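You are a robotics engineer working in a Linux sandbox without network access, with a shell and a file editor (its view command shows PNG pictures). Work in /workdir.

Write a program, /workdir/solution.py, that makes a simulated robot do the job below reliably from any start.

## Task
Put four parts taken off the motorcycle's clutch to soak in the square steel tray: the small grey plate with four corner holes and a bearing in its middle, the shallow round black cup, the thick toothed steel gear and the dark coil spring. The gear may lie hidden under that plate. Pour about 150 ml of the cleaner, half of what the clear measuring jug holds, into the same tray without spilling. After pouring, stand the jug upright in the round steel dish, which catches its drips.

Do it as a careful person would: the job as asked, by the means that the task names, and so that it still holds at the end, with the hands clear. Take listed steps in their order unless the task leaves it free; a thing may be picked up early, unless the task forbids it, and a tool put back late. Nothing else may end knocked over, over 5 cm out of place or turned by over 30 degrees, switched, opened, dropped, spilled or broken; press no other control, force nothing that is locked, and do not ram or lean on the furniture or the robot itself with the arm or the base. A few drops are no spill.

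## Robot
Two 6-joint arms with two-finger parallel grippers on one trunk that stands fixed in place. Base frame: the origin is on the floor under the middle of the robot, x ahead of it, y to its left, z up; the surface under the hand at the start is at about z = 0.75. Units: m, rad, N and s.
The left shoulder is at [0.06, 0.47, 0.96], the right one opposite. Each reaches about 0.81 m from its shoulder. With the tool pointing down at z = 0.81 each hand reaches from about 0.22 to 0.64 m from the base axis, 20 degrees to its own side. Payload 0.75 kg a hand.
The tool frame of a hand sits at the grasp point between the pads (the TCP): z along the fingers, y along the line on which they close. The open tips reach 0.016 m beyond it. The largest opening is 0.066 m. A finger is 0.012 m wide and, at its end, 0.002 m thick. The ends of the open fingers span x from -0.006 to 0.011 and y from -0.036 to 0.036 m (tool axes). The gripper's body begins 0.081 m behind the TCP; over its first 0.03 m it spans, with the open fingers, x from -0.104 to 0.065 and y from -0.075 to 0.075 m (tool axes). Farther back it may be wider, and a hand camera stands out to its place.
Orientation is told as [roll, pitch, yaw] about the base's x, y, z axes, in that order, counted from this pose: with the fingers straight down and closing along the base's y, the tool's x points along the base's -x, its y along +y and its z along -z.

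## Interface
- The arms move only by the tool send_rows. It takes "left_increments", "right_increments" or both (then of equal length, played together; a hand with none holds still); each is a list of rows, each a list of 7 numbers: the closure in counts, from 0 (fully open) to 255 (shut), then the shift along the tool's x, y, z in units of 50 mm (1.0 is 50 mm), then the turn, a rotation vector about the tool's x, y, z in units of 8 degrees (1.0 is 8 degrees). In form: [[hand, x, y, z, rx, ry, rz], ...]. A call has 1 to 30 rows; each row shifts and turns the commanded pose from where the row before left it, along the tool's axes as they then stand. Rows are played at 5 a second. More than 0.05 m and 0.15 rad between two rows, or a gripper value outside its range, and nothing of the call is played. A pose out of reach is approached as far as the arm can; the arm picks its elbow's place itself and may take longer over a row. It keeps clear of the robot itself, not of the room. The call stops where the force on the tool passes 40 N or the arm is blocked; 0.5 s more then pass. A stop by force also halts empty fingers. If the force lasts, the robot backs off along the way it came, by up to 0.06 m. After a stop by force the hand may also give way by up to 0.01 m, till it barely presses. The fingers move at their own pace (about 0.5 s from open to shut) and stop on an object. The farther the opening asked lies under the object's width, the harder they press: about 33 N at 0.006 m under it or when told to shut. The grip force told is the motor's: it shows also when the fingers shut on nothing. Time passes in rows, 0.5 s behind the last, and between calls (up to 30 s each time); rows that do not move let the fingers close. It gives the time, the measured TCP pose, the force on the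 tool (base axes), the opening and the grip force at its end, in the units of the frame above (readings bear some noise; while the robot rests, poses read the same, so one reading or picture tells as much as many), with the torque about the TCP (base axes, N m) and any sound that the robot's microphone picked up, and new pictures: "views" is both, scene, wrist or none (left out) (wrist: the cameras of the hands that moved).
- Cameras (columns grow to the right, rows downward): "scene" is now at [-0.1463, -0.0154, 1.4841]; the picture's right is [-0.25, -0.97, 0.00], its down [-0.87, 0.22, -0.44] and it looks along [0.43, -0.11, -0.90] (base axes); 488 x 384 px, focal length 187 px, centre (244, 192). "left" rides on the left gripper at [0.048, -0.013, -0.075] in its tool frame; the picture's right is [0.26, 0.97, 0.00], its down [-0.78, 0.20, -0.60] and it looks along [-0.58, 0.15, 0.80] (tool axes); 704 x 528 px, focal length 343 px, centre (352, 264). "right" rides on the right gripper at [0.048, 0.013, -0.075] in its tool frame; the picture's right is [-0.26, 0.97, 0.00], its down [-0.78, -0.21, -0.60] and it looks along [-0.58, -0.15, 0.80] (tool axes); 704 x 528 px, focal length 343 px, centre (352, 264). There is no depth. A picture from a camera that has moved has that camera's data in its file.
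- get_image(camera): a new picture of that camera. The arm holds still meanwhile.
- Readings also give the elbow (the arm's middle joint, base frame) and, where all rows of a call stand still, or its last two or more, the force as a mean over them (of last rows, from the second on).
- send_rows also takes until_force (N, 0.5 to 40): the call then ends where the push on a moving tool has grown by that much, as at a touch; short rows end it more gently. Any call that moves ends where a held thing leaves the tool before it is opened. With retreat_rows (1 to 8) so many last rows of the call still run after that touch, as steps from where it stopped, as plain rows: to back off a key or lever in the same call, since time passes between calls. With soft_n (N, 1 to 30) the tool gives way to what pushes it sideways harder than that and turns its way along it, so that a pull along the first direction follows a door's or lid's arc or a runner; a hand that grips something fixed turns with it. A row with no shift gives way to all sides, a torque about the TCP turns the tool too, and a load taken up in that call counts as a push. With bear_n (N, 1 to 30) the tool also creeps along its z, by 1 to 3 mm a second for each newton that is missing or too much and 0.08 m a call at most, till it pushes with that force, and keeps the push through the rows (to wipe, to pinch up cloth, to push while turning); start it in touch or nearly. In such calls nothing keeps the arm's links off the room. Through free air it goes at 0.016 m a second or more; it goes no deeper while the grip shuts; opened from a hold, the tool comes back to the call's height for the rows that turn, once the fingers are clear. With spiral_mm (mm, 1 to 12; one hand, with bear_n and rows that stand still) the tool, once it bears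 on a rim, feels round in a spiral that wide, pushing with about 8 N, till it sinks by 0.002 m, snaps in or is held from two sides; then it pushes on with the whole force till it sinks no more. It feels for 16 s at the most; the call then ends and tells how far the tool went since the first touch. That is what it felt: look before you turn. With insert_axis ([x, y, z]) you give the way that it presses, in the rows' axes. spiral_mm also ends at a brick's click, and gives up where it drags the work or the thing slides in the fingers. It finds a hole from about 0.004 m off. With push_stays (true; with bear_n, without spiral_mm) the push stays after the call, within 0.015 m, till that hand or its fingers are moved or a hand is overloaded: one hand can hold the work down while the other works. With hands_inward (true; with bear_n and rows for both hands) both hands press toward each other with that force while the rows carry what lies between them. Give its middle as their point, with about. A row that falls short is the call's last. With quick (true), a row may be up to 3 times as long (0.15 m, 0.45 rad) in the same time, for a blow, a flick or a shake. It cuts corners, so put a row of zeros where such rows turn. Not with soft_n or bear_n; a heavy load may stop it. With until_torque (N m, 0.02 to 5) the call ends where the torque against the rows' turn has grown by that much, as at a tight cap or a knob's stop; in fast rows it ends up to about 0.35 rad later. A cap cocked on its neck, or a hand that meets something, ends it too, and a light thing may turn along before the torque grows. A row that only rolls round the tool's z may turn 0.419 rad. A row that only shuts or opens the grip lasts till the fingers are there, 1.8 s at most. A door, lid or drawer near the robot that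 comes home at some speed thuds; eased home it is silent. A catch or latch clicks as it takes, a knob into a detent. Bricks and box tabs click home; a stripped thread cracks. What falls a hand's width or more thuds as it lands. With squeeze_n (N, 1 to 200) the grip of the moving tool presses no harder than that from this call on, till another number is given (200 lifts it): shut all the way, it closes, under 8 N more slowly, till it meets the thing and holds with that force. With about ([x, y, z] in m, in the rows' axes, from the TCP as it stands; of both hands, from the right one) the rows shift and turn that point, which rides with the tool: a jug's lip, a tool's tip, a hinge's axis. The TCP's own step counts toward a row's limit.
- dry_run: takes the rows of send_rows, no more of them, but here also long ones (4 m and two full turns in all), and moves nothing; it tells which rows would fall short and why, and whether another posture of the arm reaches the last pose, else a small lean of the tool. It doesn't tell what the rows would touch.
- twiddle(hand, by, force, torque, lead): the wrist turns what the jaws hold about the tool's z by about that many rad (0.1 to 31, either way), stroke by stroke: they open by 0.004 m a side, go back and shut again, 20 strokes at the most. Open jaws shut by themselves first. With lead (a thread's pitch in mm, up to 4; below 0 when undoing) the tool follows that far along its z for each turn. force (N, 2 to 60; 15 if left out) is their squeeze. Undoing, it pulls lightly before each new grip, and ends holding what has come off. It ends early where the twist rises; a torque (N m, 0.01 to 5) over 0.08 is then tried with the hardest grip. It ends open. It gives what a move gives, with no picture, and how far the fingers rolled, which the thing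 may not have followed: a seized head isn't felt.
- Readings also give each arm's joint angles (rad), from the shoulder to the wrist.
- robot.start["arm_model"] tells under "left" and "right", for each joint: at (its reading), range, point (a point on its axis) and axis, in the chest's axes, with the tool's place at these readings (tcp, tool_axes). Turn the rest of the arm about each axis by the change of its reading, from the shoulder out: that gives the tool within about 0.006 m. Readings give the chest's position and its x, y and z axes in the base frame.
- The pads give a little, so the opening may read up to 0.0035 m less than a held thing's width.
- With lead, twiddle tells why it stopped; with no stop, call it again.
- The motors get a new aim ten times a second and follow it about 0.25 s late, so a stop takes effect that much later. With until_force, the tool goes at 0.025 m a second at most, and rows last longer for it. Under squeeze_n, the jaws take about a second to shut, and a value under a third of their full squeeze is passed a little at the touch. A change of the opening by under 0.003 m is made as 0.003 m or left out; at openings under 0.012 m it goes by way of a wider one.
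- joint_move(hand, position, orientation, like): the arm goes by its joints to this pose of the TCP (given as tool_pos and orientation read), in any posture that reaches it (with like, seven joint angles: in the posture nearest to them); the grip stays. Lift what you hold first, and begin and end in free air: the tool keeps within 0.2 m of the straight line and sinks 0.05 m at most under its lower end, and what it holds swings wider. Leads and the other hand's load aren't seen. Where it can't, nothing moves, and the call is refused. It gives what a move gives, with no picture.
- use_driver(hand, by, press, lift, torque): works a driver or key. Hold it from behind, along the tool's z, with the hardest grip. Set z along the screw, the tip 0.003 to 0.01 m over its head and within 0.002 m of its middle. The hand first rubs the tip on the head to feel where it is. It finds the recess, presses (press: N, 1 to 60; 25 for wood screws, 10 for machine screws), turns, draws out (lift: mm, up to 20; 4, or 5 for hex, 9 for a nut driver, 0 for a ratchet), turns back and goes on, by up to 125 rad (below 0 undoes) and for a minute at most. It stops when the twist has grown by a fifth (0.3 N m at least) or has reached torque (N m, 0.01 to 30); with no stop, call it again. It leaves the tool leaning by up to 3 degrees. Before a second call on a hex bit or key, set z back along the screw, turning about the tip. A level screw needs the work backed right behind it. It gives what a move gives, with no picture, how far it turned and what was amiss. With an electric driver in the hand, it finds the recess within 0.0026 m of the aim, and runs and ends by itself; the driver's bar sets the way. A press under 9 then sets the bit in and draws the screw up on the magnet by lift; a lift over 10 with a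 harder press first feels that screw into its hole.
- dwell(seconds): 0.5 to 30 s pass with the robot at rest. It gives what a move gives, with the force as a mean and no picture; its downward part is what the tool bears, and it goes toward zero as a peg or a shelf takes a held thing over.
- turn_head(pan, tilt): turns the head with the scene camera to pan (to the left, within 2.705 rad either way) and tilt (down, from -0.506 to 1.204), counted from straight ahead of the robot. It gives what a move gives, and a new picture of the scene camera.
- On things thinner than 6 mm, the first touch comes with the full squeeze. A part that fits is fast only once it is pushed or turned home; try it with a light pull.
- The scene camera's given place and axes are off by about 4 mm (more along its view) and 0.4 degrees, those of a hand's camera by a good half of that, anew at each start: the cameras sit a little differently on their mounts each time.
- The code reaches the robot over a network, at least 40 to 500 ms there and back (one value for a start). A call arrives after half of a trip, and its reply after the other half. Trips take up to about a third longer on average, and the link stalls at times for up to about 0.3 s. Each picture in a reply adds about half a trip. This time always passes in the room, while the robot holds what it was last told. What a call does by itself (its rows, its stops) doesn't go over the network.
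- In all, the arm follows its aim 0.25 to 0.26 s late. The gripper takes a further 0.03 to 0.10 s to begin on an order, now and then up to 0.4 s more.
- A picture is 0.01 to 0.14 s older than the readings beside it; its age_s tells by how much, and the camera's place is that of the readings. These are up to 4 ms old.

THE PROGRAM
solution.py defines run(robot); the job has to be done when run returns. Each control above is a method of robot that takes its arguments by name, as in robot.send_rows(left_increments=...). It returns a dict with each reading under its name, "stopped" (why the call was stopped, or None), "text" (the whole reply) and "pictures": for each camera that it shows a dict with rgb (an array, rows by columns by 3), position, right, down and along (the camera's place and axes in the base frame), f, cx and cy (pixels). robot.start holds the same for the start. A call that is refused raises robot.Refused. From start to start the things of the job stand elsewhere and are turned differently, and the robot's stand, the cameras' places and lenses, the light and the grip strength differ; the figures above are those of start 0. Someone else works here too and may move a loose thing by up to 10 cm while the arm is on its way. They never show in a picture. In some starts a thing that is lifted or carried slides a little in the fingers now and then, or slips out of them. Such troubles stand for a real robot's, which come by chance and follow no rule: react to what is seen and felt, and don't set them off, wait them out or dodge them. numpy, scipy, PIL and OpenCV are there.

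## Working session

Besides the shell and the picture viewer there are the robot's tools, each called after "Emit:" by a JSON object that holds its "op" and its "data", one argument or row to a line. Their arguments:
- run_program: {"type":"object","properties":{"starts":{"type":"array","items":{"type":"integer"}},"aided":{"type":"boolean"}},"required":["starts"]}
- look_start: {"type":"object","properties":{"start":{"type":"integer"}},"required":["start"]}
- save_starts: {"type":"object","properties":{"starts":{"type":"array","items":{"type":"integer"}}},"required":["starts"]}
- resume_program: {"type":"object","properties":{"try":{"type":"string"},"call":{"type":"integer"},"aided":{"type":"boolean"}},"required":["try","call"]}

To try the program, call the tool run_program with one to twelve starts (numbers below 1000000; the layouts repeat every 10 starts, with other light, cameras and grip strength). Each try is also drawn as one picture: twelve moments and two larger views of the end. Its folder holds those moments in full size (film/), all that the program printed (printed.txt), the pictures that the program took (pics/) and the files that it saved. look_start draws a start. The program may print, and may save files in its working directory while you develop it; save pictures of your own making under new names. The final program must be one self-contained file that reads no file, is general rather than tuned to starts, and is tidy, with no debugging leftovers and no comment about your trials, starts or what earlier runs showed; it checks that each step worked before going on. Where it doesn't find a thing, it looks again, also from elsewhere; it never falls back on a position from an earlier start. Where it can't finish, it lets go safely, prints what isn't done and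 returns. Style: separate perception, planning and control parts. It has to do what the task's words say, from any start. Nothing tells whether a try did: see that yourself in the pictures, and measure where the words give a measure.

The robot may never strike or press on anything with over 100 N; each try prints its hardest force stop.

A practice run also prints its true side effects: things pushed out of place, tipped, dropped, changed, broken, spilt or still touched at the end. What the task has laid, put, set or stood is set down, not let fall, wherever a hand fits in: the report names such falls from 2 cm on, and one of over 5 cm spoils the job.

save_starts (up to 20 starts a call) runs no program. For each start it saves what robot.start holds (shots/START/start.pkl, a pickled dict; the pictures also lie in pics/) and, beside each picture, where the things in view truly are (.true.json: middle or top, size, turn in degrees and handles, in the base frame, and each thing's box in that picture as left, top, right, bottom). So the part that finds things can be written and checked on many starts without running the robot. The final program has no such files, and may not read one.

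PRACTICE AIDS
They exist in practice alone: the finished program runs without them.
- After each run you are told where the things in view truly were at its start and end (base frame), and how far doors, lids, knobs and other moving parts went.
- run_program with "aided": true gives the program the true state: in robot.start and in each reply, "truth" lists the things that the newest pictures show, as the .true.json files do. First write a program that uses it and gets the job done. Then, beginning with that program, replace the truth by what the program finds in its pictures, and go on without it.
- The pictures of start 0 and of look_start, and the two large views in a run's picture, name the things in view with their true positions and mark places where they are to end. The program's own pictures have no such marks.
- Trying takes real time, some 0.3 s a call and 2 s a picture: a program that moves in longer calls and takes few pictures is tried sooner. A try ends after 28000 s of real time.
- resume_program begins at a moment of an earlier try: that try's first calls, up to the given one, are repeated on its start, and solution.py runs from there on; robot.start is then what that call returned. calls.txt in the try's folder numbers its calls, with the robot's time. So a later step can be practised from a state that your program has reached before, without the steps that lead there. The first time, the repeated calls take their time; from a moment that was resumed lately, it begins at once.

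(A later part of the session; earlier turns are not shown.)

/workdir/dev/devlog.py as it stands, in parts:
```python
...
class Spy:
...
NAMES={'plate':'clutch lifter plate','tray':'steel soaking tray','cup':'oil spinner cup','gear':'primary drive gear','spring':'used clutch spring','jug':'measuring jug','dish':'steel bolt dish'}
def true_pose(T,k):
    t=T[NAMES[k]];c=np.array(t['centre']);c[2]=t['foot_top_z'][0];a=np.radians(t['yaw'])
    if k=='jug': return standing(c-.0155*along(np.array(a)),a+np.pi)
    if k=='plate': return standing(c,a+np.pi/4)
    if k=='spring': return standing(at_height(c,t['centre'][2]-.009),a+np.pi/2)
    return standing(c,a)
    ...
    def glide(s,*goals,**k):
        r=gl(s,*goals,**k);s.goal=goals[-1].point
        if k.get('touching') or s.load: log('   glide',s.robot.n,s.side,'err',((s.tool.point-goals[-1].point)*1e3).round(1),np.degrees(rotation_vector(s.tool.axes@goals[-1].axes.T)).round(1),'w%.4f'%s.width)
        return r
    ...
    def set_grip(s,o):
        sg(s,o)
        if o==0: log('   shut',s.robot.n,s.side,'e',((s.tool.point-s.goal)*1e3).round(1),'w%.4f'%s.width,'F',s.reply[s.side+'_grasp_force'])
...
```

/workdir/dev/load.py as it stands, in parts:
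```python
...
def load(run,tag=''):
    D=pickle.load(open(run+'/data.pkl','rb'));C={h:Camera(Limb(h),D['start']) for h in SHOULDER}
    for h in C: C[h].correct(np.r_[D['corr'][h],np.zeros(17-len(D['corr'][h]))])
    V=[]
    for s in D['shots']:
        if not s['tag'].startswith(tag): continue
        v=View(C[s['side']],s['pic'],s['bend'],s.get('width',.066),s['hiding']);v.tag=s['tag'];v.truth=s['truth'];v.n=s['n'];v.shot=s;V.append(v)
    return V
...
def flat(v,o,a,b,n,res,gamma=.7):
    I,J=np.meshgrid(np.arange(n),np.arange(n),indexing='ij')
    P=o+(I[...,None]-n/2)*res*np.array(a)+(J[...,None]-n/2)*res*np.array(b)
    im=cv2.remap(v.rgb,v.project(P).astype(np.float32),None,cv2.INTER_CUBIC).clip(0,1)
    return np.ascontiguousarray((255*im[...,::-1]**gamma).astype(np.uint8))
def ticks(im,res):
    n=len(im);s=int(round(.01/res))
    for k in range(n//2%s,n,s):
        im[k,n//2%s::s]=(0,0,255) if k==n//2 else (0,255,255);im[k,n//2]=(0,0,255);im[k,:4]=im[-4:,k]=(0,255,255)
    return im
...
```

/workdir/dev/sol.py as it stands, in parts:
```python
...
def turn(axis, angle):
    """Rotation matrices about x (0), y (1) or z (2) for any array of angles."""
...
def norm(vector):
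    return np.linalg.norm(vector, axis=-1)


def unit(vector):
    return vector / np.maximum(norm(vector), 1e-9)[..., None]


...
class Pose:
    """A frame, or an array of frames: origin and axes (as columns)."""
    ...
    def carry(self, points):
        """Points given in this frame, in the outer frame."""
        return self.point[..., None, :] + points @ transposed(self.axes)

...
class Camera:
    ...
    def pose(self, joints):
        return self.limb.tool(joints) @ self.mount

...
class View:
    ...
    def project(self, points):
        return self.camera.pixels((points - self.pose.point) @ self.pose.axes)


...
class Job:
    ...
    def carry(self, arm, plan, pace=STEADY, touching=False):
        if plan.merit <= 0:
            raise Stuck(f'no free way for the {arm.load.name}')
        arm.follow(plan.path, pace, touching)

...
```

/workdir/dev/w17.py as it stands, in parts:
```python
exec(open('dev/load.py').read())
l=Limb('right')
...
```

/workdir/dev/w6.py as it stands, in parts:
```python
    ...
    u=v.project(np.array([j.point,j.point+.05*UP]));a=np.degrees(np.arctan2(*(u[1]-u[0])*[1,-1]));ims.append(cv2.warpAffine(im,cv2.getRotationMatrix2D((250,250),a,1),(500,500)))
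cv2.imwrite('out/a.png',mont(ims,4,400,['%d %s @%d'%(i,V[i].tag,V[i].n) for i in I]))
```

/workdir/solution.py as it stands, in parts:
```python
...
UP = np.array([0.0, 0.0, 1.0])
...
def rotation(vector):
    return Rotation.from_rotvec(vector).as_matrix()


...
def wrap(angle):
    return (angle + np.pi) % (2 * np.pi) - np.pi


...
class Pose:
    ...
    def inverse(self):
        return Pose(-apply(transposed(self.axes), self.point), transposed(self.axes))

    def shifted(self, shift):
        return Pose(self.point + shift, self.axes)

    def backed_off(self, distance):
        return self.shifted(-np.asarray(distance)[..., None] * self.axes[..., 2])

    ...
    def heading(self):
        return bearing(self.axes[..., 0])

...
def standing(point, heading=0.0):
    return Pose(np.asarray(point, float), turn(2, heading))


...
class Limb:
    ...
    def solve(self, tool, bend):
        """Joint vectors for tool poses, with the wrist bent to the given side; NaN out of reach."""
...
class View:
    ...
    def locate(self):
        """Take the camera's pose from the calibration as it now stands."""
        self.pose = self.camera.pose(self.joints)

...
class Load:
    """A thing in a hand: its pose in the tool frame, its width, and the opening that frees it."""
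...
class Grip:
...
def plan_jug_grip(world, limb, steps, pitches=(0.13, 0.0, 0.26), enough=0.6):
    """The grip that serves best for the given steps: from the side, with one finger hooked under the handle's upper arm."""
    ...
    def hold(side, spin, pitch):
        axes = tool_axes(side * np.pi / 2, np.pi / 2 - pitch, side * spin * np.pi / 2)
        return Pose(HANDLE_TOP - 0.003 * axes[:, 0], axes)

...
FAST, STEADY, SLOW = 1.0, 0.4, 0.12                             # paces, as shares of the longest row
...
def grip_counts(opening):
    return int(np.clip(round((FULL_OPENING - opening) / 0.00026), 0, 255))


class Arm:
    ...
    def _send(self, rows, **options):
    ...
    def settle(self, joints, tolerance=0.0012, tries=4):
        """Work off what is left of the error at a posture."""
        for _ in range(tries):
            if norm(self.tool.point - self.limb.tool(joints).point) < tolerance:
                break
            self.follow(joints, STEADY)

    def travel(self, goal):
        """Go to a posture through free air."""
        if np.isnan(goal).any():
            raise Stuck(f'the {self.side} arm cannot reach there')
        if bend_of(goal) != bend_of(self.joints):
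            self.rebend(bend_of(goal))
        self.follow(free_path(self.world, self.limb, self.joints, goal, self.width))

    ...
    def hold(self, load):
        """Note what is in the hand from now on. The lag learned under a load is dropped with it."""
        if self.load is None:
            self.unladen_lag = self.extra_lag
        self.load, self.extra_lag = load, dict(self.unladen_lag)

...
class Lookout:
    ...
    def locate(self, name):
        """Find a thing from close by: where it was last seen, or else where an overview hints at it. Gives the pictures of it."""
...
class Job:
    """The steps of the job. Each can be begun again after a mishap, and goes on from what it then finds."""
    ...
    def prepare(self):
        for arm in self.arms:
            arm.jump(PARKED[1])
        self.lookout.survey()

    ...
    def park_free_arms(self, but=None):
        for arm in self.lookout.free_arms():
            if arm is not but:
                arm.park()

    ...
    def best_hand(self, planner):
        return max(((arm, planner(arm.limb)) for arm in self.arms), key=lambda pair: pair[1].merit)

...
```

```bash
cd /workdir; grep -n -A32 -E '^> [0-9]+ [0-9]+s take (right|left) Plan' runs/030_start76/log.txt | grep -A45 -E 'take right' | cut -c1-200 | head -70; ls runs/030_start76 runs/030_start76/film
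```

```text
119:> 212 472s take right Plan(0.26 [ 0.387 -0.156  0.882] h-1 l1.57)
120-> 217 484s watch jug right
121-   unmoved jug V60+1 f0.31 [0.7 0.4 0. ]
122-   unmoved jug V60+1 f0.31 [0.7 0.4 0. ]
123-   glide 222 right err [-0.9 -0.8 -1.1] [ 0.1 -0.1  0.1] w0.0300
124-   shut 223 right e [ 0.4 -1.   1.5] w0.0095 F 33.0
125-> 223 498s lift right 0.815
126-   ~seat jug 224 [-53.  64.   1.] t 3 w0.0092
127-   glide 224 right err [-0.8 -0.7 -7.8] [-1.1  1.  -0.3] w0.0092
128-> 225 501s gauge right
129-   233 refit_jug V61+3 [ 0.3893 -0.0867  0.815 ] y88 t0.2 = [ 0.388  -0.093   0.8098] y90 t3.3 f0.35  
130-      true tilt 3 [0.389, -0.105, 0.883] model [ 0.3893 -0.0867  0.815 ] y88 t0.2
131-   233 jug_contents V61+3 [ 0.388  -0.093   0.8098] y90 t3.3 = 301.684  
132-> 234 516s carry right Plan(0.26 [0.399 0.038 0.953] h28 l1.57)
133-   ~seat jug 235 [16. 92. -6.] t 62 w0.0105
134-> 235 520s watch tray right
135-   unmoved tray V64+1 f0.45 [-0.6 -0.6  0. ]
136-   unmoved tray V64+1 f0.45 [-0.6 -0.6  0. ]
137-> 239 526s measure right
138-> 239 526s gauge right 0
139-   245 refit_jug V65+3 [0.3609 0.0984 0.8119] y120 t1.1 = [0.3646 0.0598 0.7997] y123 t13.4 f0.10  
140-      true tilt 62 [0.396, 0.023, 0.852] model [0.3609 0.0984 0.8119] y120 t1.1
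141-   251 refit_jug V68+3 [0.3611 0.0986 0.8122] y120 t1.1 = [0.3519 0.0989 0.8079] y108 t8.9 f0.12  
142-      true tilt 62 [0.397, 0.023, 0.853] model [0.3611 0.0986 0.8122] y120 t1.1
143-   258 refit_jug V71+3 [0.3619 0.0982 0.8126] y120 t0.9 = [0.3477 0.134  0.8339] y114 t19.2 f0.12  
144-      true tilt 62 [0.397, 0.023, 0.853] model [0.3619 0.0982 0.8126] y120 t0.9
145-> 258 550s lift right 0.815
146-   glide 259 right err [-1.3  1.5 -1.1] [0.4 0.3 0.5] w0.0105
147-> 260 556s pour 
148-> 260 556s bring_jug tray
149-> 260 556s carry right Plan(0.27 [0.399 0.038 0.953] h28 l1.57)
150-> 261 557s watch tray right
151-   unmoved tray V74+1 f0.46 [-0.4 -0.2  0. ]
runs/030_start76:
calls.txt
data.pkl
film
film.png
log.txt
pics
printed.txt
solution.py

runs/030_start76/film:
00_0s.png
01_62s.png
02_136s.png
03_226s.png
04_362s.png
05_564s.png
06_773s.png
07_1065s.png
08_1317s.png
09_1626s.png
10_1902s.png
11_2226s.png
```

```bash
cd /workdir; cat dev/mont.py; cat > dev/w20.py <<'E'
exec(open('dev/load.py').read())
# crops round the handle, laid out on the jug's mid plane, from the views that see it most squarely
ims=[]
for run in sys.argv[2:]:
    V=load('runs/'+run,sys.argv[1]);c=[]
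    for v in V[:6]:
        p,a=v.shot['things']['jug'];J=Pose(p,a);o=J.carry(np.array([[-.075,0,.115]]))[0]
        d=v.pose.point-o;sq=abs(unit(d)@a[:,1]);px=v.project(o)
        if 30<px[0]<670 and 30<px[1]<500: c.append((sq/norm(d),v,o,a))
    c.sort(key=lambda t:-t[0])
    for s,v,o,a in c[:2]:
        im=flat(v,o,-a[:,2],a[:,0],400,.00025);cv2.putText(im,run[-2:]+' %.1f'%s,(5,15),0,.5,(0,0,255));ims.append(ticks(im,.00025))
while len(ims)%4: ims.append(ims[0]*0)
cv2.imwrite('out/a.png',np.vstack([np.hstack(ims[i:i+4]) for i in range(0,len(ims),4)]))
E
timeout 200 python dev/w20.py locate:jug 030_start76 028_start51 028_start56 030_start71 028_start57 028_start58
```

```text
import sys,cv2,numpy as np
def mont(files,cols,w=None,labels=None):
    ims=[cv2.imread(f) if isinstance(f,str) else f for f in files]
    if w is None: w=max(i.shape[1] for i in ims)
    ims=[cv2.resize(i,(w,int(i.shape[0]*w/i.shape[1])),interpolation=cv2.INTER_AREA if w<i.shape[1] else cv2.INTER_CUBIC) for i in ims]
    h=max(i.shape[0] for i in ims)
    rows=(len(ims)+cols-1)//cols
    M=np.zeros((rows*h,cols*w,3),np.uint8)
    for k,i in enumerate(ims):
        r,c=divmod(k,cols); M[r*h:r*h+i.shape[0],c*w:c*w+w]=i
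        l=labels[k] if labels else (files[k][-24:] if isinstance(files[k],str) else str(k))
        cv2.putText(M,l,(c*w+3,r*h+12),0,0.4,(0,255,255),1)
    return M
if __name__=='__main__':
    cv2.imwrite(sys.argv[1],mont(sys.argv[4:],int(sys.argv[2]),int(sys.argv[3])))
```

View /workdir/out/a.png

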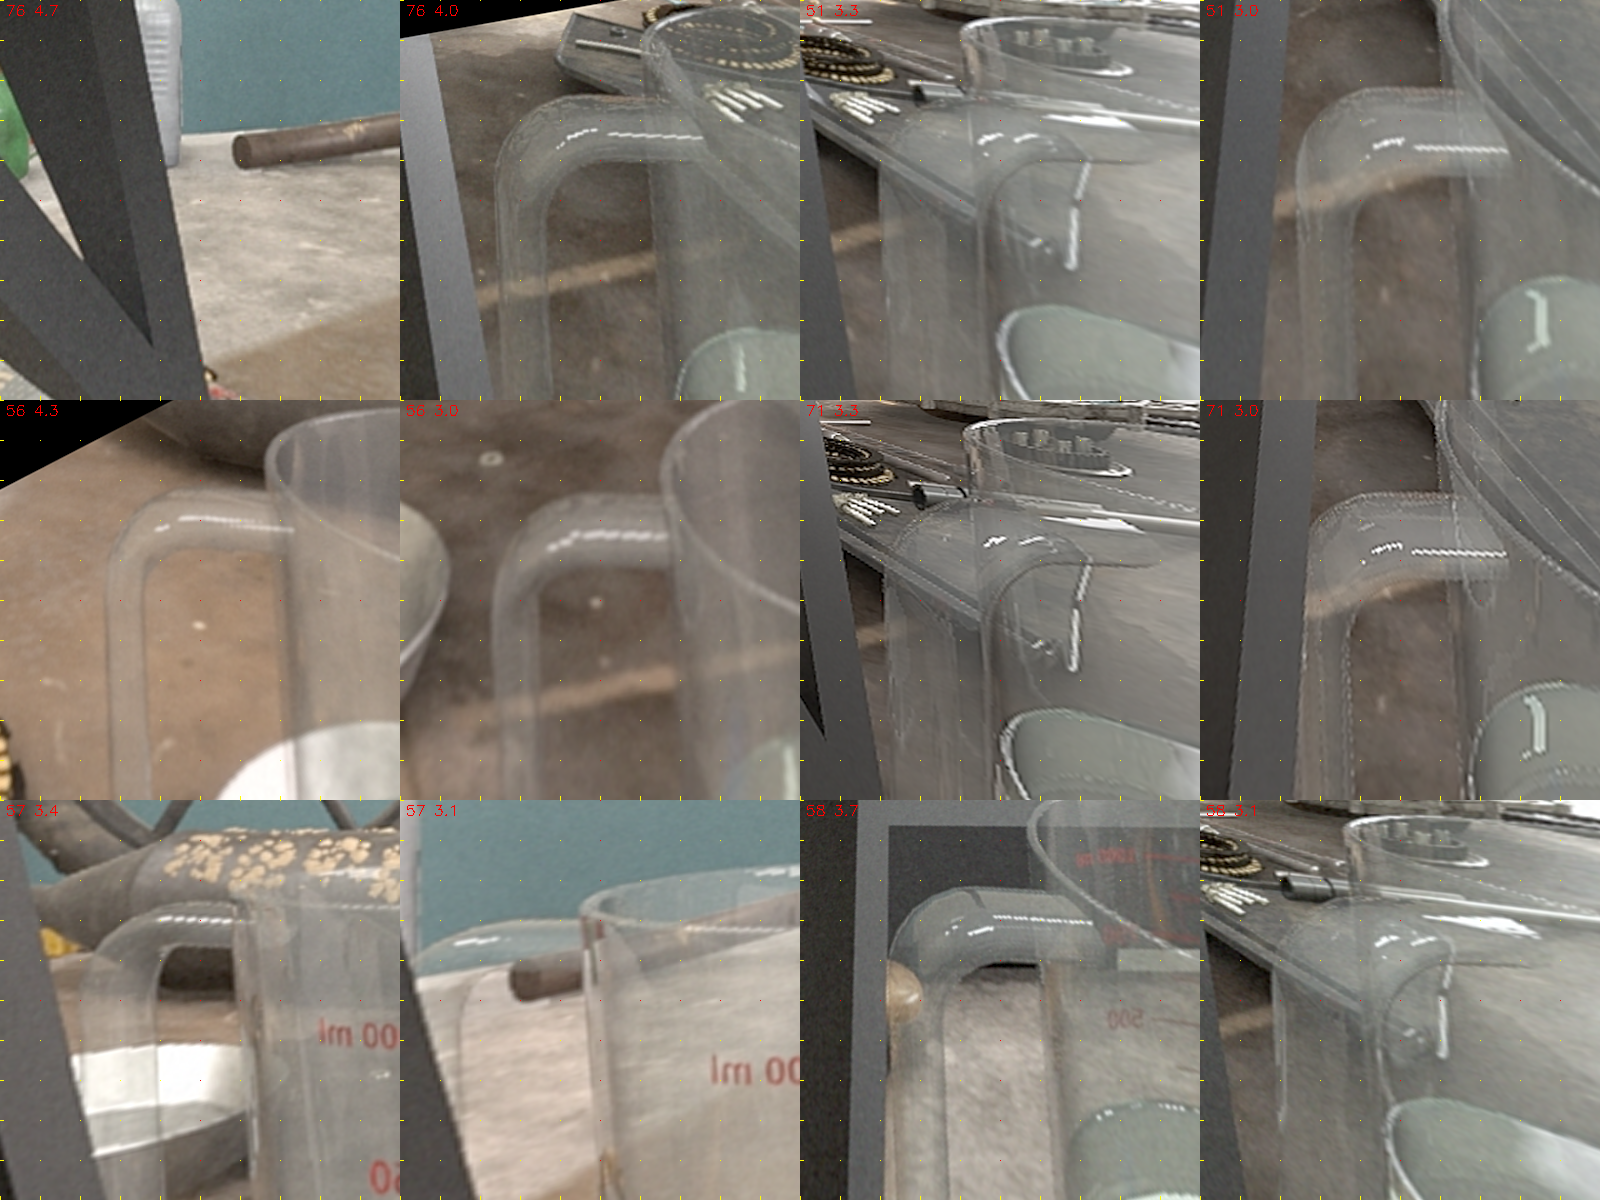

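```bash
cd /workdir; for r in runs/02[789]_* runs/030_*; do [ -f $r/log.txt ] && echo "$r $(grep -E '~seat|WEAK|left the' $r/log.txt | awk '{printf "%s:%s ", $2,$3}' | sed 's/jug/J/g;s/plate/P/g;s/spring/S/g;s/cup/C/g;s/gear/G/g' | cut -c1-230)"; done; grep -n -B12 -A6 '~seat jug 4[34][0-9]' runs/030_start72/log.txt | cut -c1-160 | head -50; sed -n 222,240p runs/030_start76/calls.txt | cut -c1-220
```

```text
runs/027_start40 P:50 C:89 C:95 G:126 G:131 S:165 J:228 J:261 J:266 
runs/027_start43 P:58 P:59 C:92 C:93 C:94 G:124 G:126 G:127 G:128 S:161 S:162 S:163 J:224 J:234 J:256 J:259 J:261 J:279 J:283 J:309 J:312 J:313 
runs/027_start44 P:55 P:57 C:99 C:101 G:136 S:174 S:176 J:238 J:273 
runs/027_start47 P:82 P:83 C:118 C:120 G:151 G:153 S:223 S:224 S:225 J:284 J:315 J:347 J:357 
runs/027_start48 P:57 P:59 59:stopped P:85 C:122 G:159 J:766 
runs/027_start49 P:58 P:59 P:60 C:97 C:98 C:99 G:133 G:135 S:309 S:311 S:312 J:373 J:383 J:406 J:407 J:409 J:410 J:429 J:432 J:433 J:451 
runs/028_start48 P:57 C:93 C:94 G:128 S:171 J:233 
runs/028_start51 P:54 P:55 C:92 C:94 C:95 G:128 S:164 S:165 S:166 S:167 J:227 J:266 J:270 J:288 J:298 J:315 
runs/028_start52 P:59 P:60 P:61 C:102 G:140 G:142 S:179 S:181 S:182 S:183 J:244 J:245 J:273 J:284 J:285 J:321 J:330 J:354 J:365 J:387 J:388 J:445 J:480 J:491 J:492 
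runs/028_start55 P:58 C:93 C:95 C:96 G:131 G:132 S:168 S:169 J:238 J:249 J:292 J:299 J:382 J:440 J:460 
runs/028_start56 P:51 P:53 P:55 C:91 G:127 G:130 S:168 J:230 
runs/028_start57 P:59 P:61 P:62 C:98 C:100 C:101 G:134 G:135 S:171 S:172 S:173 J:237 J:270 J:275 J:293 J:310 
runs/028_start58 P:52 C:94 C:100 G:126 S:163 J:230 
runs/028_start59 P:58 P:59 P:60 C:97 C:102 C:103 G:137 G:139 S:174 S:175 S:176 J:242 J:252 J:275 J:277 J:278 J:279 J:297 J:300 J:301 J:322 
runs/029_start60 P:76 C:134 G:175 S:256 J:352 J:412 J:471 J:484 J:575 J:645 
runs/029_start63 P:57 P:59 C:112 C:113 C:114 G:146 G:148 G:149 S:226 S:227 S:228 J:327 J:358 J:361 J:362 J:383 J:385 J:448 J:458 J:459 J:480 J:483 J:503 J:507 J:522 J:523 J:590 J:602 J:611 J:635 
runs/029_start64 P:58 P:61 C:122 C:124 C:125 G:172 S:258 S:259 S:260 J:366 J:514 
runs/029_start65 P:59 C:114 C:117 C:118 G:148 G:150 S:231 S:232 J:344 J:355 J:403 J:405 J:515 J:523 J:533 J:589 J:664 J:697 J:755 
runs/030_start70 P:54 C:89 C:91 G:122 G:125 S:161 J:222 J:232 J:280 
runs/030_start71 P:55 P:58 C:93 C:95 C:96 G:126 G:128 S:158 S:159 S:160 S:161 J:223 J:262 J:265 J:284 J:288 
runs/030_start72 P:54 P:56 P:57 C:93 G:127 G:131 S:162 S:164 S:165 J:222 J:223 J:224 J:258 J:271 J:314 J:317 J:343 J:346 J:347 J:365 J:368 J:369 J:385 J:438 J:440 J:461 J:464 J:467 J:468 J:469 J:470 J:473 J:474 
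runs/030_start74 P:53 P:56 C:91 C:92 C:94 G:124 S:156 S:157 J:213 J:268 
runs/030_start75 P:54 C:92 C:93 C:94 G:137 G:146 S:171 S:173 J:234 J:245 J:293 J:294 J:297 J:318 J:319 J:330 J:347 J:401 J:413 
runs/030_start76 P:56 P:59 C:94 G:130 S:165 J:224 J:235 J:375 J:377 J:379 J:386 J:425 J:458 
260-> 407 1067s locate dish
261-   414 sightings dish V116+3 1.000 = [ 0.5177 -0.2284  0.7504] y0 t0.0 f0.55  
262-> 414 1083s locate jug
263-   424 sightings jug V119+5 1.000 = [ 0.2939 -0.0358  0.7492] y-173 t0.0 f0.41  
264-   424 jug_contents V119+5 [ 0.2939 -0.0358  0.7492] y-173 t0.0 = 178.679  
265-> 425 1108s take right Plan(0.79 [ 0.364 -0.027  0.881] h97 l1.44)
266-> 431 1127s watch jug right
267-   unmoved jug V124+1 f0.46 [-1.7 -1.5  0. ]
268-   unmoved jug V124+1 f0.46 [-1.7 -1.5  0. ]
269-   glide 436 right err [-0.5 -0.2 -0.8] [ 0.3 -0.   0. ] w0.0306
270-   shut 437 right e [1.7 1.7 2.9] w0.0093 F 26.2
271-> 437 1142s lift right 0.815
272:   ~seat jug 438 [-62.  63.   8.] t 4 w0.0090
273-   glide 438 right err [ -2.3  -0.6 -12.6] [-0.9 -0.3  0.5] w0.0090
274-> 439 1147s gauge right
275:   ~seat jug 440 [ 7. 91. -2.] t 66 w0.0102
276-   447 refit_jug V125+3 [ 0.2921 -0.0485  0.8235] y-174 t6.8 = [ 0.3299 -0.0546  0.8086] y-169 t14.7 f0.10  
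277-      true tilt 66 [0.371, -0.039, 0.862] model [ 0.2921 -0.0485  0.8235] y-174 t6.8
278-   453 refit_jug V128+3 [ 0.292  -0.0486  0.8239] y-174 t6.8 = [ 0.2717 -0.0403  0.8363] y-172 t12.2 f0.11  
279-      true tilt 66 [0.371, -0.039, 0.862] model [ 0.292  -0.0486  0.8239] y-174 t6.8
280-   459 refit_jug V131+3 [ 0.2924 -0.0483  0.8242] y-174 t6.7 = [ 0.2778 -0.102   0.857 ] y-172 t31.6 f0.17  
281-      true tilt 66 [0.371, -0.039, 0.863] model [ 0.2924 -0.0483  0.8242] y-174 t6.7
222 496.2 s send_rows
223 497.6 s send_rows
224 500.4 s send_rows
225 501.4 s send_rows
226 502.8 s send_rows
227 506.3 s send_rows
228 506.4 s get_image
229 508.5 s send_rows
230 508.6 s get_image
231 509.7 s send_rows
232 511.8 s send_rows
233 511.9 s get_image
234 515.6 s send_rows
235 519.5 s send_rows
236 520.7 s send_rows
237 523.4 s send_rows
238 523.5 s get_image
239 526.2 s send_rows
240 528.7 s send_rows
```

```bash
cd /workdir; cat dev/build.sh; cat > dev/x20.py <<'E'
VARIANTS=[(x,d,p) for p in (0.0,) for d in (0,0.006,-0.005,0.012) for x in (-0.074,-0.069,-0.079)]+[(x,d,p) for p in (0.13,0.26) for d,x in ((0,-.074),(0,-.069),(.006,-.072))]
def run(robot):
    robot=Spy(robot);SPY.append(robot)
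    try:
        job=Job(robot);job.prepare();W=job.world
        job.lookout.locate('jug');job.park_free_arms()
        jug0=W.things['jug'];t0=true_pose(robot.truth,'jug')
        arm,plan=job.best_hand(lambda limb: plan_jug_grip(W,limb,(),(0.0,)))
        print(arm.side,plan.merit,plan.bend)
        rel=jug0.inverse()@plan.tool
        arm.set_grip(0.03)
        arm.travel(arm.limb.solve(plan.tool.backed_off(.055).shifted(.04*UP),plan.bend))
        def T(): return robot.truth[NAMES['jug']]
        for x,d,p in VARIANTS:
            t=true_pose(robot.truth,'jug')
            if T().get('tilt',0)>2: print('tilted');break
            jug=standing(jug0.point+(t.point-t0.point)*[1,1,0],jug0.heading()+wrap(t.heading()-t0.heading()));W.things['jug']=jug
            side=np.cross(UP,rel.axes[:,2]);axes=rotation(side*p)@rel.axes
            tool=jug@Pose(np.array([x,0,.132])-.003*axes[:,0]+d*axes[:,2],axes)
            try:
                arm.settle(arm.glide(tool.backed_off(.045)))
                arm.glide(tool.backed_off(.025),pace=SLOW)
                there=arm.glide(tool,pace=SLOW,touching=True);arm.settle(there,.0016,tries=3)
                e=(arm.tool.point-tool.point)@jug.axes*1e3
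                arm.grip=255;arm._send([[255,0,0,0,0,0,0]]*4,squeeze_n=200);w0=arm.width
                arm.hold(Load('jug',arm.tool.inverse()@jug,.008,.03,True));seat=arm.load.seat
                arm.settle(arm.glide(tool.shifted(.024*UP),pace=2*SLOW),.004)
                c=arm.tool.inverse().carry(np.array([T()['centre']]))[0]
                out='x%.0f d%.0f p%.2f e%s shut %.1f up %.1f t%s c%s F%.0f |'%(x*1e3,d*1e3,p,e.round(1),w0*1e3,arm.width*1e3,T().get('tilt'),(c*1e3).round(0),arm.reply[arm.side+'_grasp_force'])
                for sq in (26,22,19,16,13,11,9,7,5):
                    if sq>arm.reply[arm.side+'_grasp_force']: continue
                    arm._send([[255,0,0,0,0,0,0]]*8,squeeze_n=sq)
                    c2=arm.tool.inverse().carry(np.array([T()['centre']]))[0]
                    out+=' %d:%.1f/%s'%(sq,arm.width*1e3,T().get('tilt'))
                    if norm(c2-c)>.004: break
                print(out)
                arm.glide(tool.shifted(.001*UP),pace=SLOW,touching=True)
                arm.hold(None);arm.grip=grip_counts(.03);arm._send([[arm.grip,0,0,0,0,0,0]]*4,squeeze_n=200)
                arm.glide(tool,tool.backed_off(.045),pace=2*SLOW,touching=True)
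            except (Stuck,Stopped) as e:
                print(x,d,p,'trouble',e);arm.hold(None);arm.grip=grip_counts(.03);arm._send([[arm.grip,0,0,0,0,0,0]]*4,squeeze_n=200);arm.glide(tool,tool.backed_off(.045),pace=2*SLOW,touching=True)
    except Exception: print(traceback.format_exc()[-700:])
E
dev/build.sh dev/devlog.py dev/x20.py; tail -3 solution.py
```

```text
#!/bin/bash
# build.sh [tail]  -> dev/sol.py (library) and solution.py
cd /workdir; cat dev/src/*.py > dev/sol.py
if [ -n "$1" ]; then cat dev/sol.py "$@" > solution.py; fi
            except (Stuck,Stopped) as e:
                print(x,d,p,'trouble',e);arm.hold(None);arm.grip=grip_counts(.03);arm._send([[arm.grip,0,0,0,0,0,0]]*4,squeeze_n=200);arm.glide(tool,tool.backed_off(.045),pace=2*SLOW,touching=True)
    except Exception: print(traceback.format_exc()[-700:])
```

Emit:
{"op": "run_program", "data": {
  "starts": [76,70],
  "aided": true
}}

```text
start 76: the program ran to its end; ended at 713 s after 334 calls; force stops 0; side effects: none; picture: runs/031_start76/film.png
truly, at the start (base frame, m): clutch lifter plate middle [0.632, 0.066, 0.774], turned -112.0 degrees; steel soaking tray middle [0.328, 0.212, 0.77], turned 63.0 degrees; oil spinner cup middle [0.585, 0.044, 0.76], turned -90.0 degrees; primary drive gear middle [0.639, 0.079, 0.76], turned -90.0 degrees; used clutch spring middle [0.572, 0.2, 0.759], turned -90.0 degrees; measuring jug middle [0.389, -0.1, 0.822], turned -90.0 degrees; steel bolt dish middle [0.524, -0.3, 0.766], turned 16.0 degrees; wire brush middle [0.265, -0.27, 0.77], turned 88.0 degrees; blue plastic scraper middle [0.374, -0.244, 0.761], turned 85.0 degrees
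truly, at the end (base frame, m): clutch lifter plate middle [0.632, 0.066, 0.774], turned -112.0 degrees; steel soaking tray middle [0.328, 0.212, 0.77], turned 63.0 degrees; oil spinner cup middle [0.585, 0.045, 0.76], turned -90.0 degrees; primary drive gear middle [0.639, 0.08, 0.76], turned -90.0 degrees; used clutch spring middle [0.572, 0.2, 0.759], turned -90.0 degrees; measuring jug middle [0.456, -0.088, 0.822], turned -108.0 degrees; steel bolt dish middle [0.524, -0.3, 0.766], turned 16.0 degrees; blue plastic scraper middle [0.374, -0.244, 0.761], turned 85.0 degrees; wire brush middle [0.265, -0.27, 0.77], turned 88.0 degrees; small washer middle [0.683, -0.225, 0.751], turned -90.0 degrees; black side panel middle [0.653, 0.052, 0.762], turned -90.0 degrees; clutch flange bolt middle [0.667, 0.035, 0.758], turned 70.0 degrees; clutch flange bolt middle [0.683, 0.045, 0.757], turned 64.0 degrees; clutch flange bolt middle [0.686, 0.057, 0.757], turned 61.0 degrees; clutch flange bolt middle [0.686, 0.071, 0.758], turned 56.0 degrees; steel socket middle [0.682, 0.123, 0.765], turned -163.0 degrees
right 0.3490976527768072 1
x-74 d0 p0.00 e[ 1.  -0.4 -0.4] shut 9.9 up 7.6 t4 c[-52.  64.   0.] F33 | 26:7.6/4 22:7.6/4 19:7.6/4 16:7.8/4 13:8.4/6 11:8.6/7
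x-69 d0 p0.00 e[-0.2  0.4 -0.2] shut 12.8 up 10.5 t5 c[-51.  64.  10.] F33 | 26:10.5/4 22:10.7/5 19:10.7/5 16:11.5/7
x-79 d0 p0.00 e[ 0.2  0.5 -1.3] shut 9.7 up 8.4 t8 c[-51.  68.  -3.] F33 | 26:8.4/8 22:8.4/8 19:8.4/8 16:8.4/8 13:8.6/8 11:8.6/8 9:9.7/12
x-74 d6 p0.00 e[-0.1  0.6  0.9] shut 9.5 up 8.0 t7 c[-51.  67.  -1.] F33 | 26:8.0/7 22:8.0/7 19:8.0/7 16:8.0/7 13:8.0/7 11:8.0/7 9:9.2/11
x-69 d6 p0.00 e[-0.8 -0.6 -1. ] shut 9.9 up 9.9 t4 c[-53.  65.   3.] F33 | 26:9.9/4 22:10.1/5 19:10.1/5 16:10.3/6 13:10.9/8
x-79 d6 p0.00 e[0.9 0.5 0.3] shut 8.6 up 6.7 t7 c[-50.  66.  -5.] F33 | 26:6.7/7 22:6.9/7 19:6.9/7 16:6.9/6 13:6.9/6 11:6.9/6 9:6.9/6 7:8.6/12
x-74 d-5 p0.00 e[-0.6 -0.2  1.3] shut 9.5 up 9.2 t3 c[-55.  63.   5.] F33 | 26:9.2/3 22:9.9/5 19:9.9/5
x-69 d-5 p0.00 e[-0.7 -0.3  0.7] shut 12.2 up 9.9 t4 c[-51.  63.  11.] F33 | 26:9.9/4 22:10.1/4 19:10.1/4 16:10.9/6
x-79 d-5 p0.00 e[-0.4  0.3 -1.4] shut 11.5 up 10.3 t10 c[-51.  70.   4.] F33 | 26:10.3/10 22:10.5/10 19:10.5/10 16:10.7/10 13:11.1/12
x-74 d12 p0.00 e[-1.1  0.6  0.2] shut 7.8 up 7.1 t7 c[-51.  67.  -7.] F33 | 26:7.1/7 22:7.3/7 19:7.3/7 16:7.3/7 13:7.3/7 11:7.3/7 9:7.6/7 7:9.9/15
x-69 d12 p0.00 e[-0.8  0.3  0.6] shut 11.8 up 9.9 t5 c[-52.  65.   3.] F33 | 26:9.9/5 22:10.1/6 19:10.1/6 16:10.5/6 13:10.9/9
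x-79 d12 p0.00 e[ 0.9  0.9 -0.5] shut 11.5 up 6.9 t9 c[-51.  68.  -8.] F33 | 26:6.9/9 22:7.1/8 19:7.1/8 16:7.1/8 13:7.1/8 11:7.1/8 9:7.1/8 7:7.1/8 5:7.3/8
x-74 d0 p0.13 e[-0.4 -0.1  0.8] shut 8.4 up 7.6 t8 c[-53.  63.   4.] F33 | 26:7.6/8 22:7.6/8 19:7.6/8 16:7.8/8 13:8.4/10 11:8.4/10
x-69 d0 p0.13 e[-0.7  0.7  0.1] shut 10.1 up 9.7 t3 c[-54.  62.  12.] F33 | 26:9.7/4 22:10.1/5 19:10.1/5 16:10.9/7
x-72 d6 p0.13 e[ 0.4  0.4 -0.2] shut 8.6 up 8.0 t10 c[-51.  66.  -0.] F33 | 26:8.0/9 22:8.0/9 19:8.0/9 16:8.2/9 13:8.2/9 11:8.2/9 9:10.5/17
x-74 d0 p0.26 e[-0.1  0.2  0.5] shut 9.5 up 7.3 t14 c[-53.  62.   7.] F33 | 26:7.3/14 22:7.3/14 19:7.6/14 16:7.6/15 13:8.4/17
x-69 d0 p0.26 e[-0.5  0.2 -0. ] shut 10.1 up 9.0 t9 c[-54.  61.  14.] F34 | 26:9.0/9 22:9.5/11 19:9.5/12 16:10.5/15
x-72 d6 p0.26 e[-0.3  0.7 -0.2] shut 9.7 up 7.6 t15 c[-52.  65.   3.] F33 | 26:7.6/15 22:7.8/15 19:7.8/15 16:7.8/15 13:8.0/16 11:8.8/17

start 70: the program ran to its end; ended at 791 s after 337 calls; force stops 0; side effects: none; picture: runs/031_start70/film.png
truly, at the start (base frame, m): clutch lifter plate middle [0.632, 0.066, 0.774], turned -112.0 degrees; steel soaking tray middle [0.343, 0.172, 0.77], turned -124.0 degrees; oil spinner cup middle [0.585, 0.044, 0.76], turned -90.0 degrees; primary drive gear middle [0.639, 0.079, 0.76], turned -90.0 degrees; used clutch spring middle [0.572, 0.2, 0.759], turned -90.0 degrees; measuring jug middle [0.389, -0.1, 0.822], turned -90.0 degrees; steel bolt dish middle [0.562, -0.216, 0.766], turned -173.0 degrees; wire brush middle [0.265, -0.27, 0.77], turned 88.0 degrees; blue plastic scraper middle [0.374, -0.244, 0.761], turned 85.0 degrees; socket extension bar middle [0.644, 0.253, 0.763], turned -90.0 degrees; small nut middle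 [0.604, 0.393, 0.752], turned -80.0 degrees; black side panel middle [0.653, 0.051, 0.762], turned -90.0 degrees; steel socket middle [0.681, 0.122, 0.764], turned -163.0 degrees; low round stool middle [0.565, 0.553, 0.833], turned -90.0 degrees; clutch flange bolt middle [0.667, 0.034, 0.757], turned 75.0 degrees; short steel bar middle [0.706, 0.206, 0.755], turned -90.0 degrees
truly, at the end (base frame, m): clutch lifter plate middle [0.632, 0.066, 0.774], turned -112.0 degrees; steel soaking tray middle [0.343, 0.172, 0.77], turned -124.0 degrees; oil spinner cup middle [0.585, 0.044, 0.76], turned -90.0 degrees; primary drive gear middle [0.639, 0.079, 0.76], turned -90.0 degrees; used clutch spring middle [0.572, 0.2, 0.759], turned -90.0 degrees; measuring jug middle [0.439, -0.106, 0.822], turned -103.0 degrees; steel bolt dish middle [0.562, -0.216, 0.766], turned -173.0 degrees; blue plastic scraper middle [0.374, -0.244, 0.761], turned 85.0 degrees; wire brush middle [0.265, -0.27, 0.77], turned 88.0 degrees; black side panel middle [0.653, 0.051, 0.762], turned -90.0 degrees; clutch flange bolt middle [0.667, 0.034, 0.757], turned 75.0 degrees; new friction plate middle [0.515, -0.498, 0.76], turned -57.0 degrees; new friction plate middle [0.515, -0.497, 0.757], turned -68.0 degrees; new friction plate middle [0.515, -0.496, 0.754], turned -79.0 degrees; new friction plate middle [0.515, -0.495, 0.751], turned -90.0 degrees; low round stool middle [0.565, 0.553, 0.833], turned -90.0 degrees
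right 0.3302241776036094 1
x-74 d0 p0.00 e[-0.7  0.7  0.2] shut 9.5 up 9.2 t4 c[-56.  64.   2.] F33 | 26:9.2/4 22:9.5/5 19:9.5/5 16:9.7/5 13:9.9/6
x-69 d0 p0.00 e[-0.7 -0.9  0.4] shut 12.7 up 10.2 t5 c[-53.  64.   9.] F32 | 26:10.2/5 22:10.4/5 19:10.4/5 16:10.8/6 13:11.3/7
x-79 d0 p0.00 e[ 0.7 -0.6  0.1] shut 11.1 up 9.8 t9 c[-53.  69.   1.] F33 | 26:9.8/9 22:9.9/10 19:9.9/10 16:9.9/10 13:10.4/11
x-74 d6 p0.00 e[ 0.5 -0.9 -0.5] shut 9.9 up 7.6 t5 c[-55.  66.  -3.] F33 | 26:7.6/5 22:7.7/5 19:7.7/5 16:7.7/5 13:7.8/5 11:7.8/5 9:8.1/6 7:10.8/16
x-69 d6 p0.00 e[-0.2  1.  -0.2] shut 12.0 up 10.6 t4 c[-54.  64.   7.] F33 | 26:10.6/4 22:10.8/4 19:10.8/4 16:11.1/5 13:11.6/7
x-79 d6 p0.00 e[ 0.1  0.5 -0.3] shut 10.2 up 8.4 t9 c[-53.  69.  -5.] F33 | 26:8.4/9 22:8.4/9 19:8.5/9 16:8.5/9 13:8.5/9 11:8.5/9 9:9.0/11 7:9.4/13
x-74 d-5 p0.00 e[ 0.9 -1.1  0.5] shut 9.8 up 9.7 t3 c[-57.  62.   4.] F33 | 26:9.7/3 22:9.9/4 19:9.9/4 16:10.6/6
x-69 d-5 p0.00 e[0.4 0.8 0.3] shut 13.2 up 10.2 t2 c[-54.  62.  12.] F33 | 26:10.2/2 22:10.4/2 19:10.4/2 16:10.6/2 13:11.9/8
x-79 d-5 p0.00 e[-0.7 -0.3 -0.2] shut 12.0 up 10.8 t10 c[-53.  70.   4.] F34 | 26:10.8/10 22:10.9/10 19:10.9/10 16:11.1/10 13:11.2/12 11:11.3/12
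x-74 d12 p0.00 e[-0.3 -0.9  0.2] shut 11.2 up 7.8 t7 c[-54.  66.  -4.] F33 | 26:7.8/6 22:7.8/6 19:7.8/6 16:7.8/6 13:8.0/7 11:8.0/6 9:8.3/8 7:10.4/16
x-69 d12 p0.00 e[-0.7  0.3  0.4] shut 12.0 up 9.9 t5 c[-55.  65.   2.] F33 | 26:9.9/5 22:9.9/5 19:9.9/5 16:10.1/5 13:10.6/7
x-79 d12 p0.00 e[ 0.3 -0.8  0.9] shut 10.1 up 7.1 t9 c[-53.  68.  -6.] F33 | 26:7.1/9 22:7.3/8 19:7.3/8 16:7.3/8 13:7.4/8 11:7.4/8 9:7.4/8 7:8.3/11 5:9.0/14
x-74 d0 p0.13 e[-0.1 -0.4  0. ] shut 9.2 up 9.2 t5 c[-56.  63.   6.] F33 | 26:9.2/5 22:9.4/6 19:9.4/7 16:9.7/8 13:10.1/10
x-69 d0 p0.13 e[ 0.5 -0.2  0.6] shut 10.6 up 10.6 t3 c[-55.  63.  13.] F33 | 26:10.6/3 22:10.8/5 19:10.8/5 16:11.1/6 13:12.0/10
x-72 d6 p0.13 e[0.4 0.1 0.3] shut 9.0 up 8.4 t11 c[-54.  67.  -0.] F33 | 26:8.4/11 22:8.5/11 19:8.5/11 16:8.5/11 13:8.7/12 11:9.7/14
x-74 d0 p0.26 e[ 0.1 -1.2  0.2] shut 10.4 up 8.8 t11 c[-55.  63.   9.] F33 | 26:8.8/11 22:9.2/15
x-69 d0 p0.26 e[-0.8  0.2 -0.7] shut 9.9 up 9.2 t8 c[-56.  61.  14.] F33 | 26:9.2/8 22:9.5/9 19:9.5/9 16:10.2/13
x-72 d6 p0.26 e[-0.6 -0.4 -1.1] shut 9.5 up 7.7 t13 c[-54.  65.   2.] F33 | 26:7.7/13 22:7.6/15 19:7.6/15 16:7.7/16 13:7.7/16 11:7.7/16 9:8.5/18
```

```bash
cd /workdir; for r in 030_start72 030_start76 027_start48; do echo $r; grep -E '~seat (plate|cup|gear|spring)|STOP|SOUND' runs/$r/log.txt | cut -c1-110 | head -14; done
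python - <<'E'
import re
s=open('dev/x20.py').read()
s=s.replace(s.split('\n')[0],"VARIANTS=[(x,d,0.0,r) for r in (0.14,) for d in (0.012,0.018) for x in (-0.075,-0.078,-0.081,-0.084,-0.087)]+[(x,.008,0.0,.14) for x in (-.078,-.082)]+[(x,d,p,.14) for p in (0.13,0.26) for d,x in ((.012,-.076),(.012,-.080),(.012,-.084))]")
s=s.replace("for x,d,p in VARIANTS","for x,d,p,r in VARIANTS").replace("axes=rotation(side*p)@rel.axes","axes=turn(1,-r)@rotation(side*p)@rel.axes")
s=s.replace("for sq in (26,22,19,16,13,11,9,7,5)","for sq in (19,15,12,10,8,6,4)")
open('dev/x20.py','w').write(s)
E
dev/build.sh dev/devlog.py dev/x20.py
```

```text
030_start72
   ~seat plate 54 [15.  2. 12.] t 1 w0.0306
   ~seat plate 56 [13. -5. 13.] t 1 w0.0306
   ~seat plate 57 [ 6. -8. 16.] t 3 w0.0306
   ~seat cup 93 [11.  2. 10.] t 1 w0.0543
   ~seat gear 127 [14.  1.  9.] t 1 w0.0570
   ~seat gear 131 [16.  4. 11.] t 11 w0.0570
   ~seat spring 162 [-3. -2. 10.] t 91 w0.0168
   ~seat spring 164 [ 1. -7.  9.] t 89 w0.0168
   ~seat spring 165 [ 8. -8.  9.] t 88 w0.0168
030_start76
   ~seat plate 56 [10. -1. 14.] t 0 w0.0307
   ~seat plate 59 [12.  1. 14.] t 2 w0.0304
   ~seat cup 94 [ 4. -1. 15.] t 1 w0.0542
   ~seat gear 130 [ 6. -1. 12.] t 1 w0.0571
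   ~seat spring 165 [ 4. -1.  9.] t 92 w0.0168
   STOP 378 stopped in row 3 (right hand): the force on the tool passed its limit at 52 N (the readings are fr
027_start48
   ~seat plate 57 [ 8.  3. 16.] t 0 w0.0306
   ~seat plate 59 [11. -2. 65.] t 13 w0.0000
   STOP 59 stopped in row 11 (left hand): the held thing left the tool; the commanded pose is now the measured
   ~seat plate 85 [10.  2. 15.] t 12 w0.0305
   ~seat cup 122 [ 6.  2. 14.] t 0 w0.0542
   ~seat gear 159 [ 5.  2. 10.] t 1 w0.0572
```

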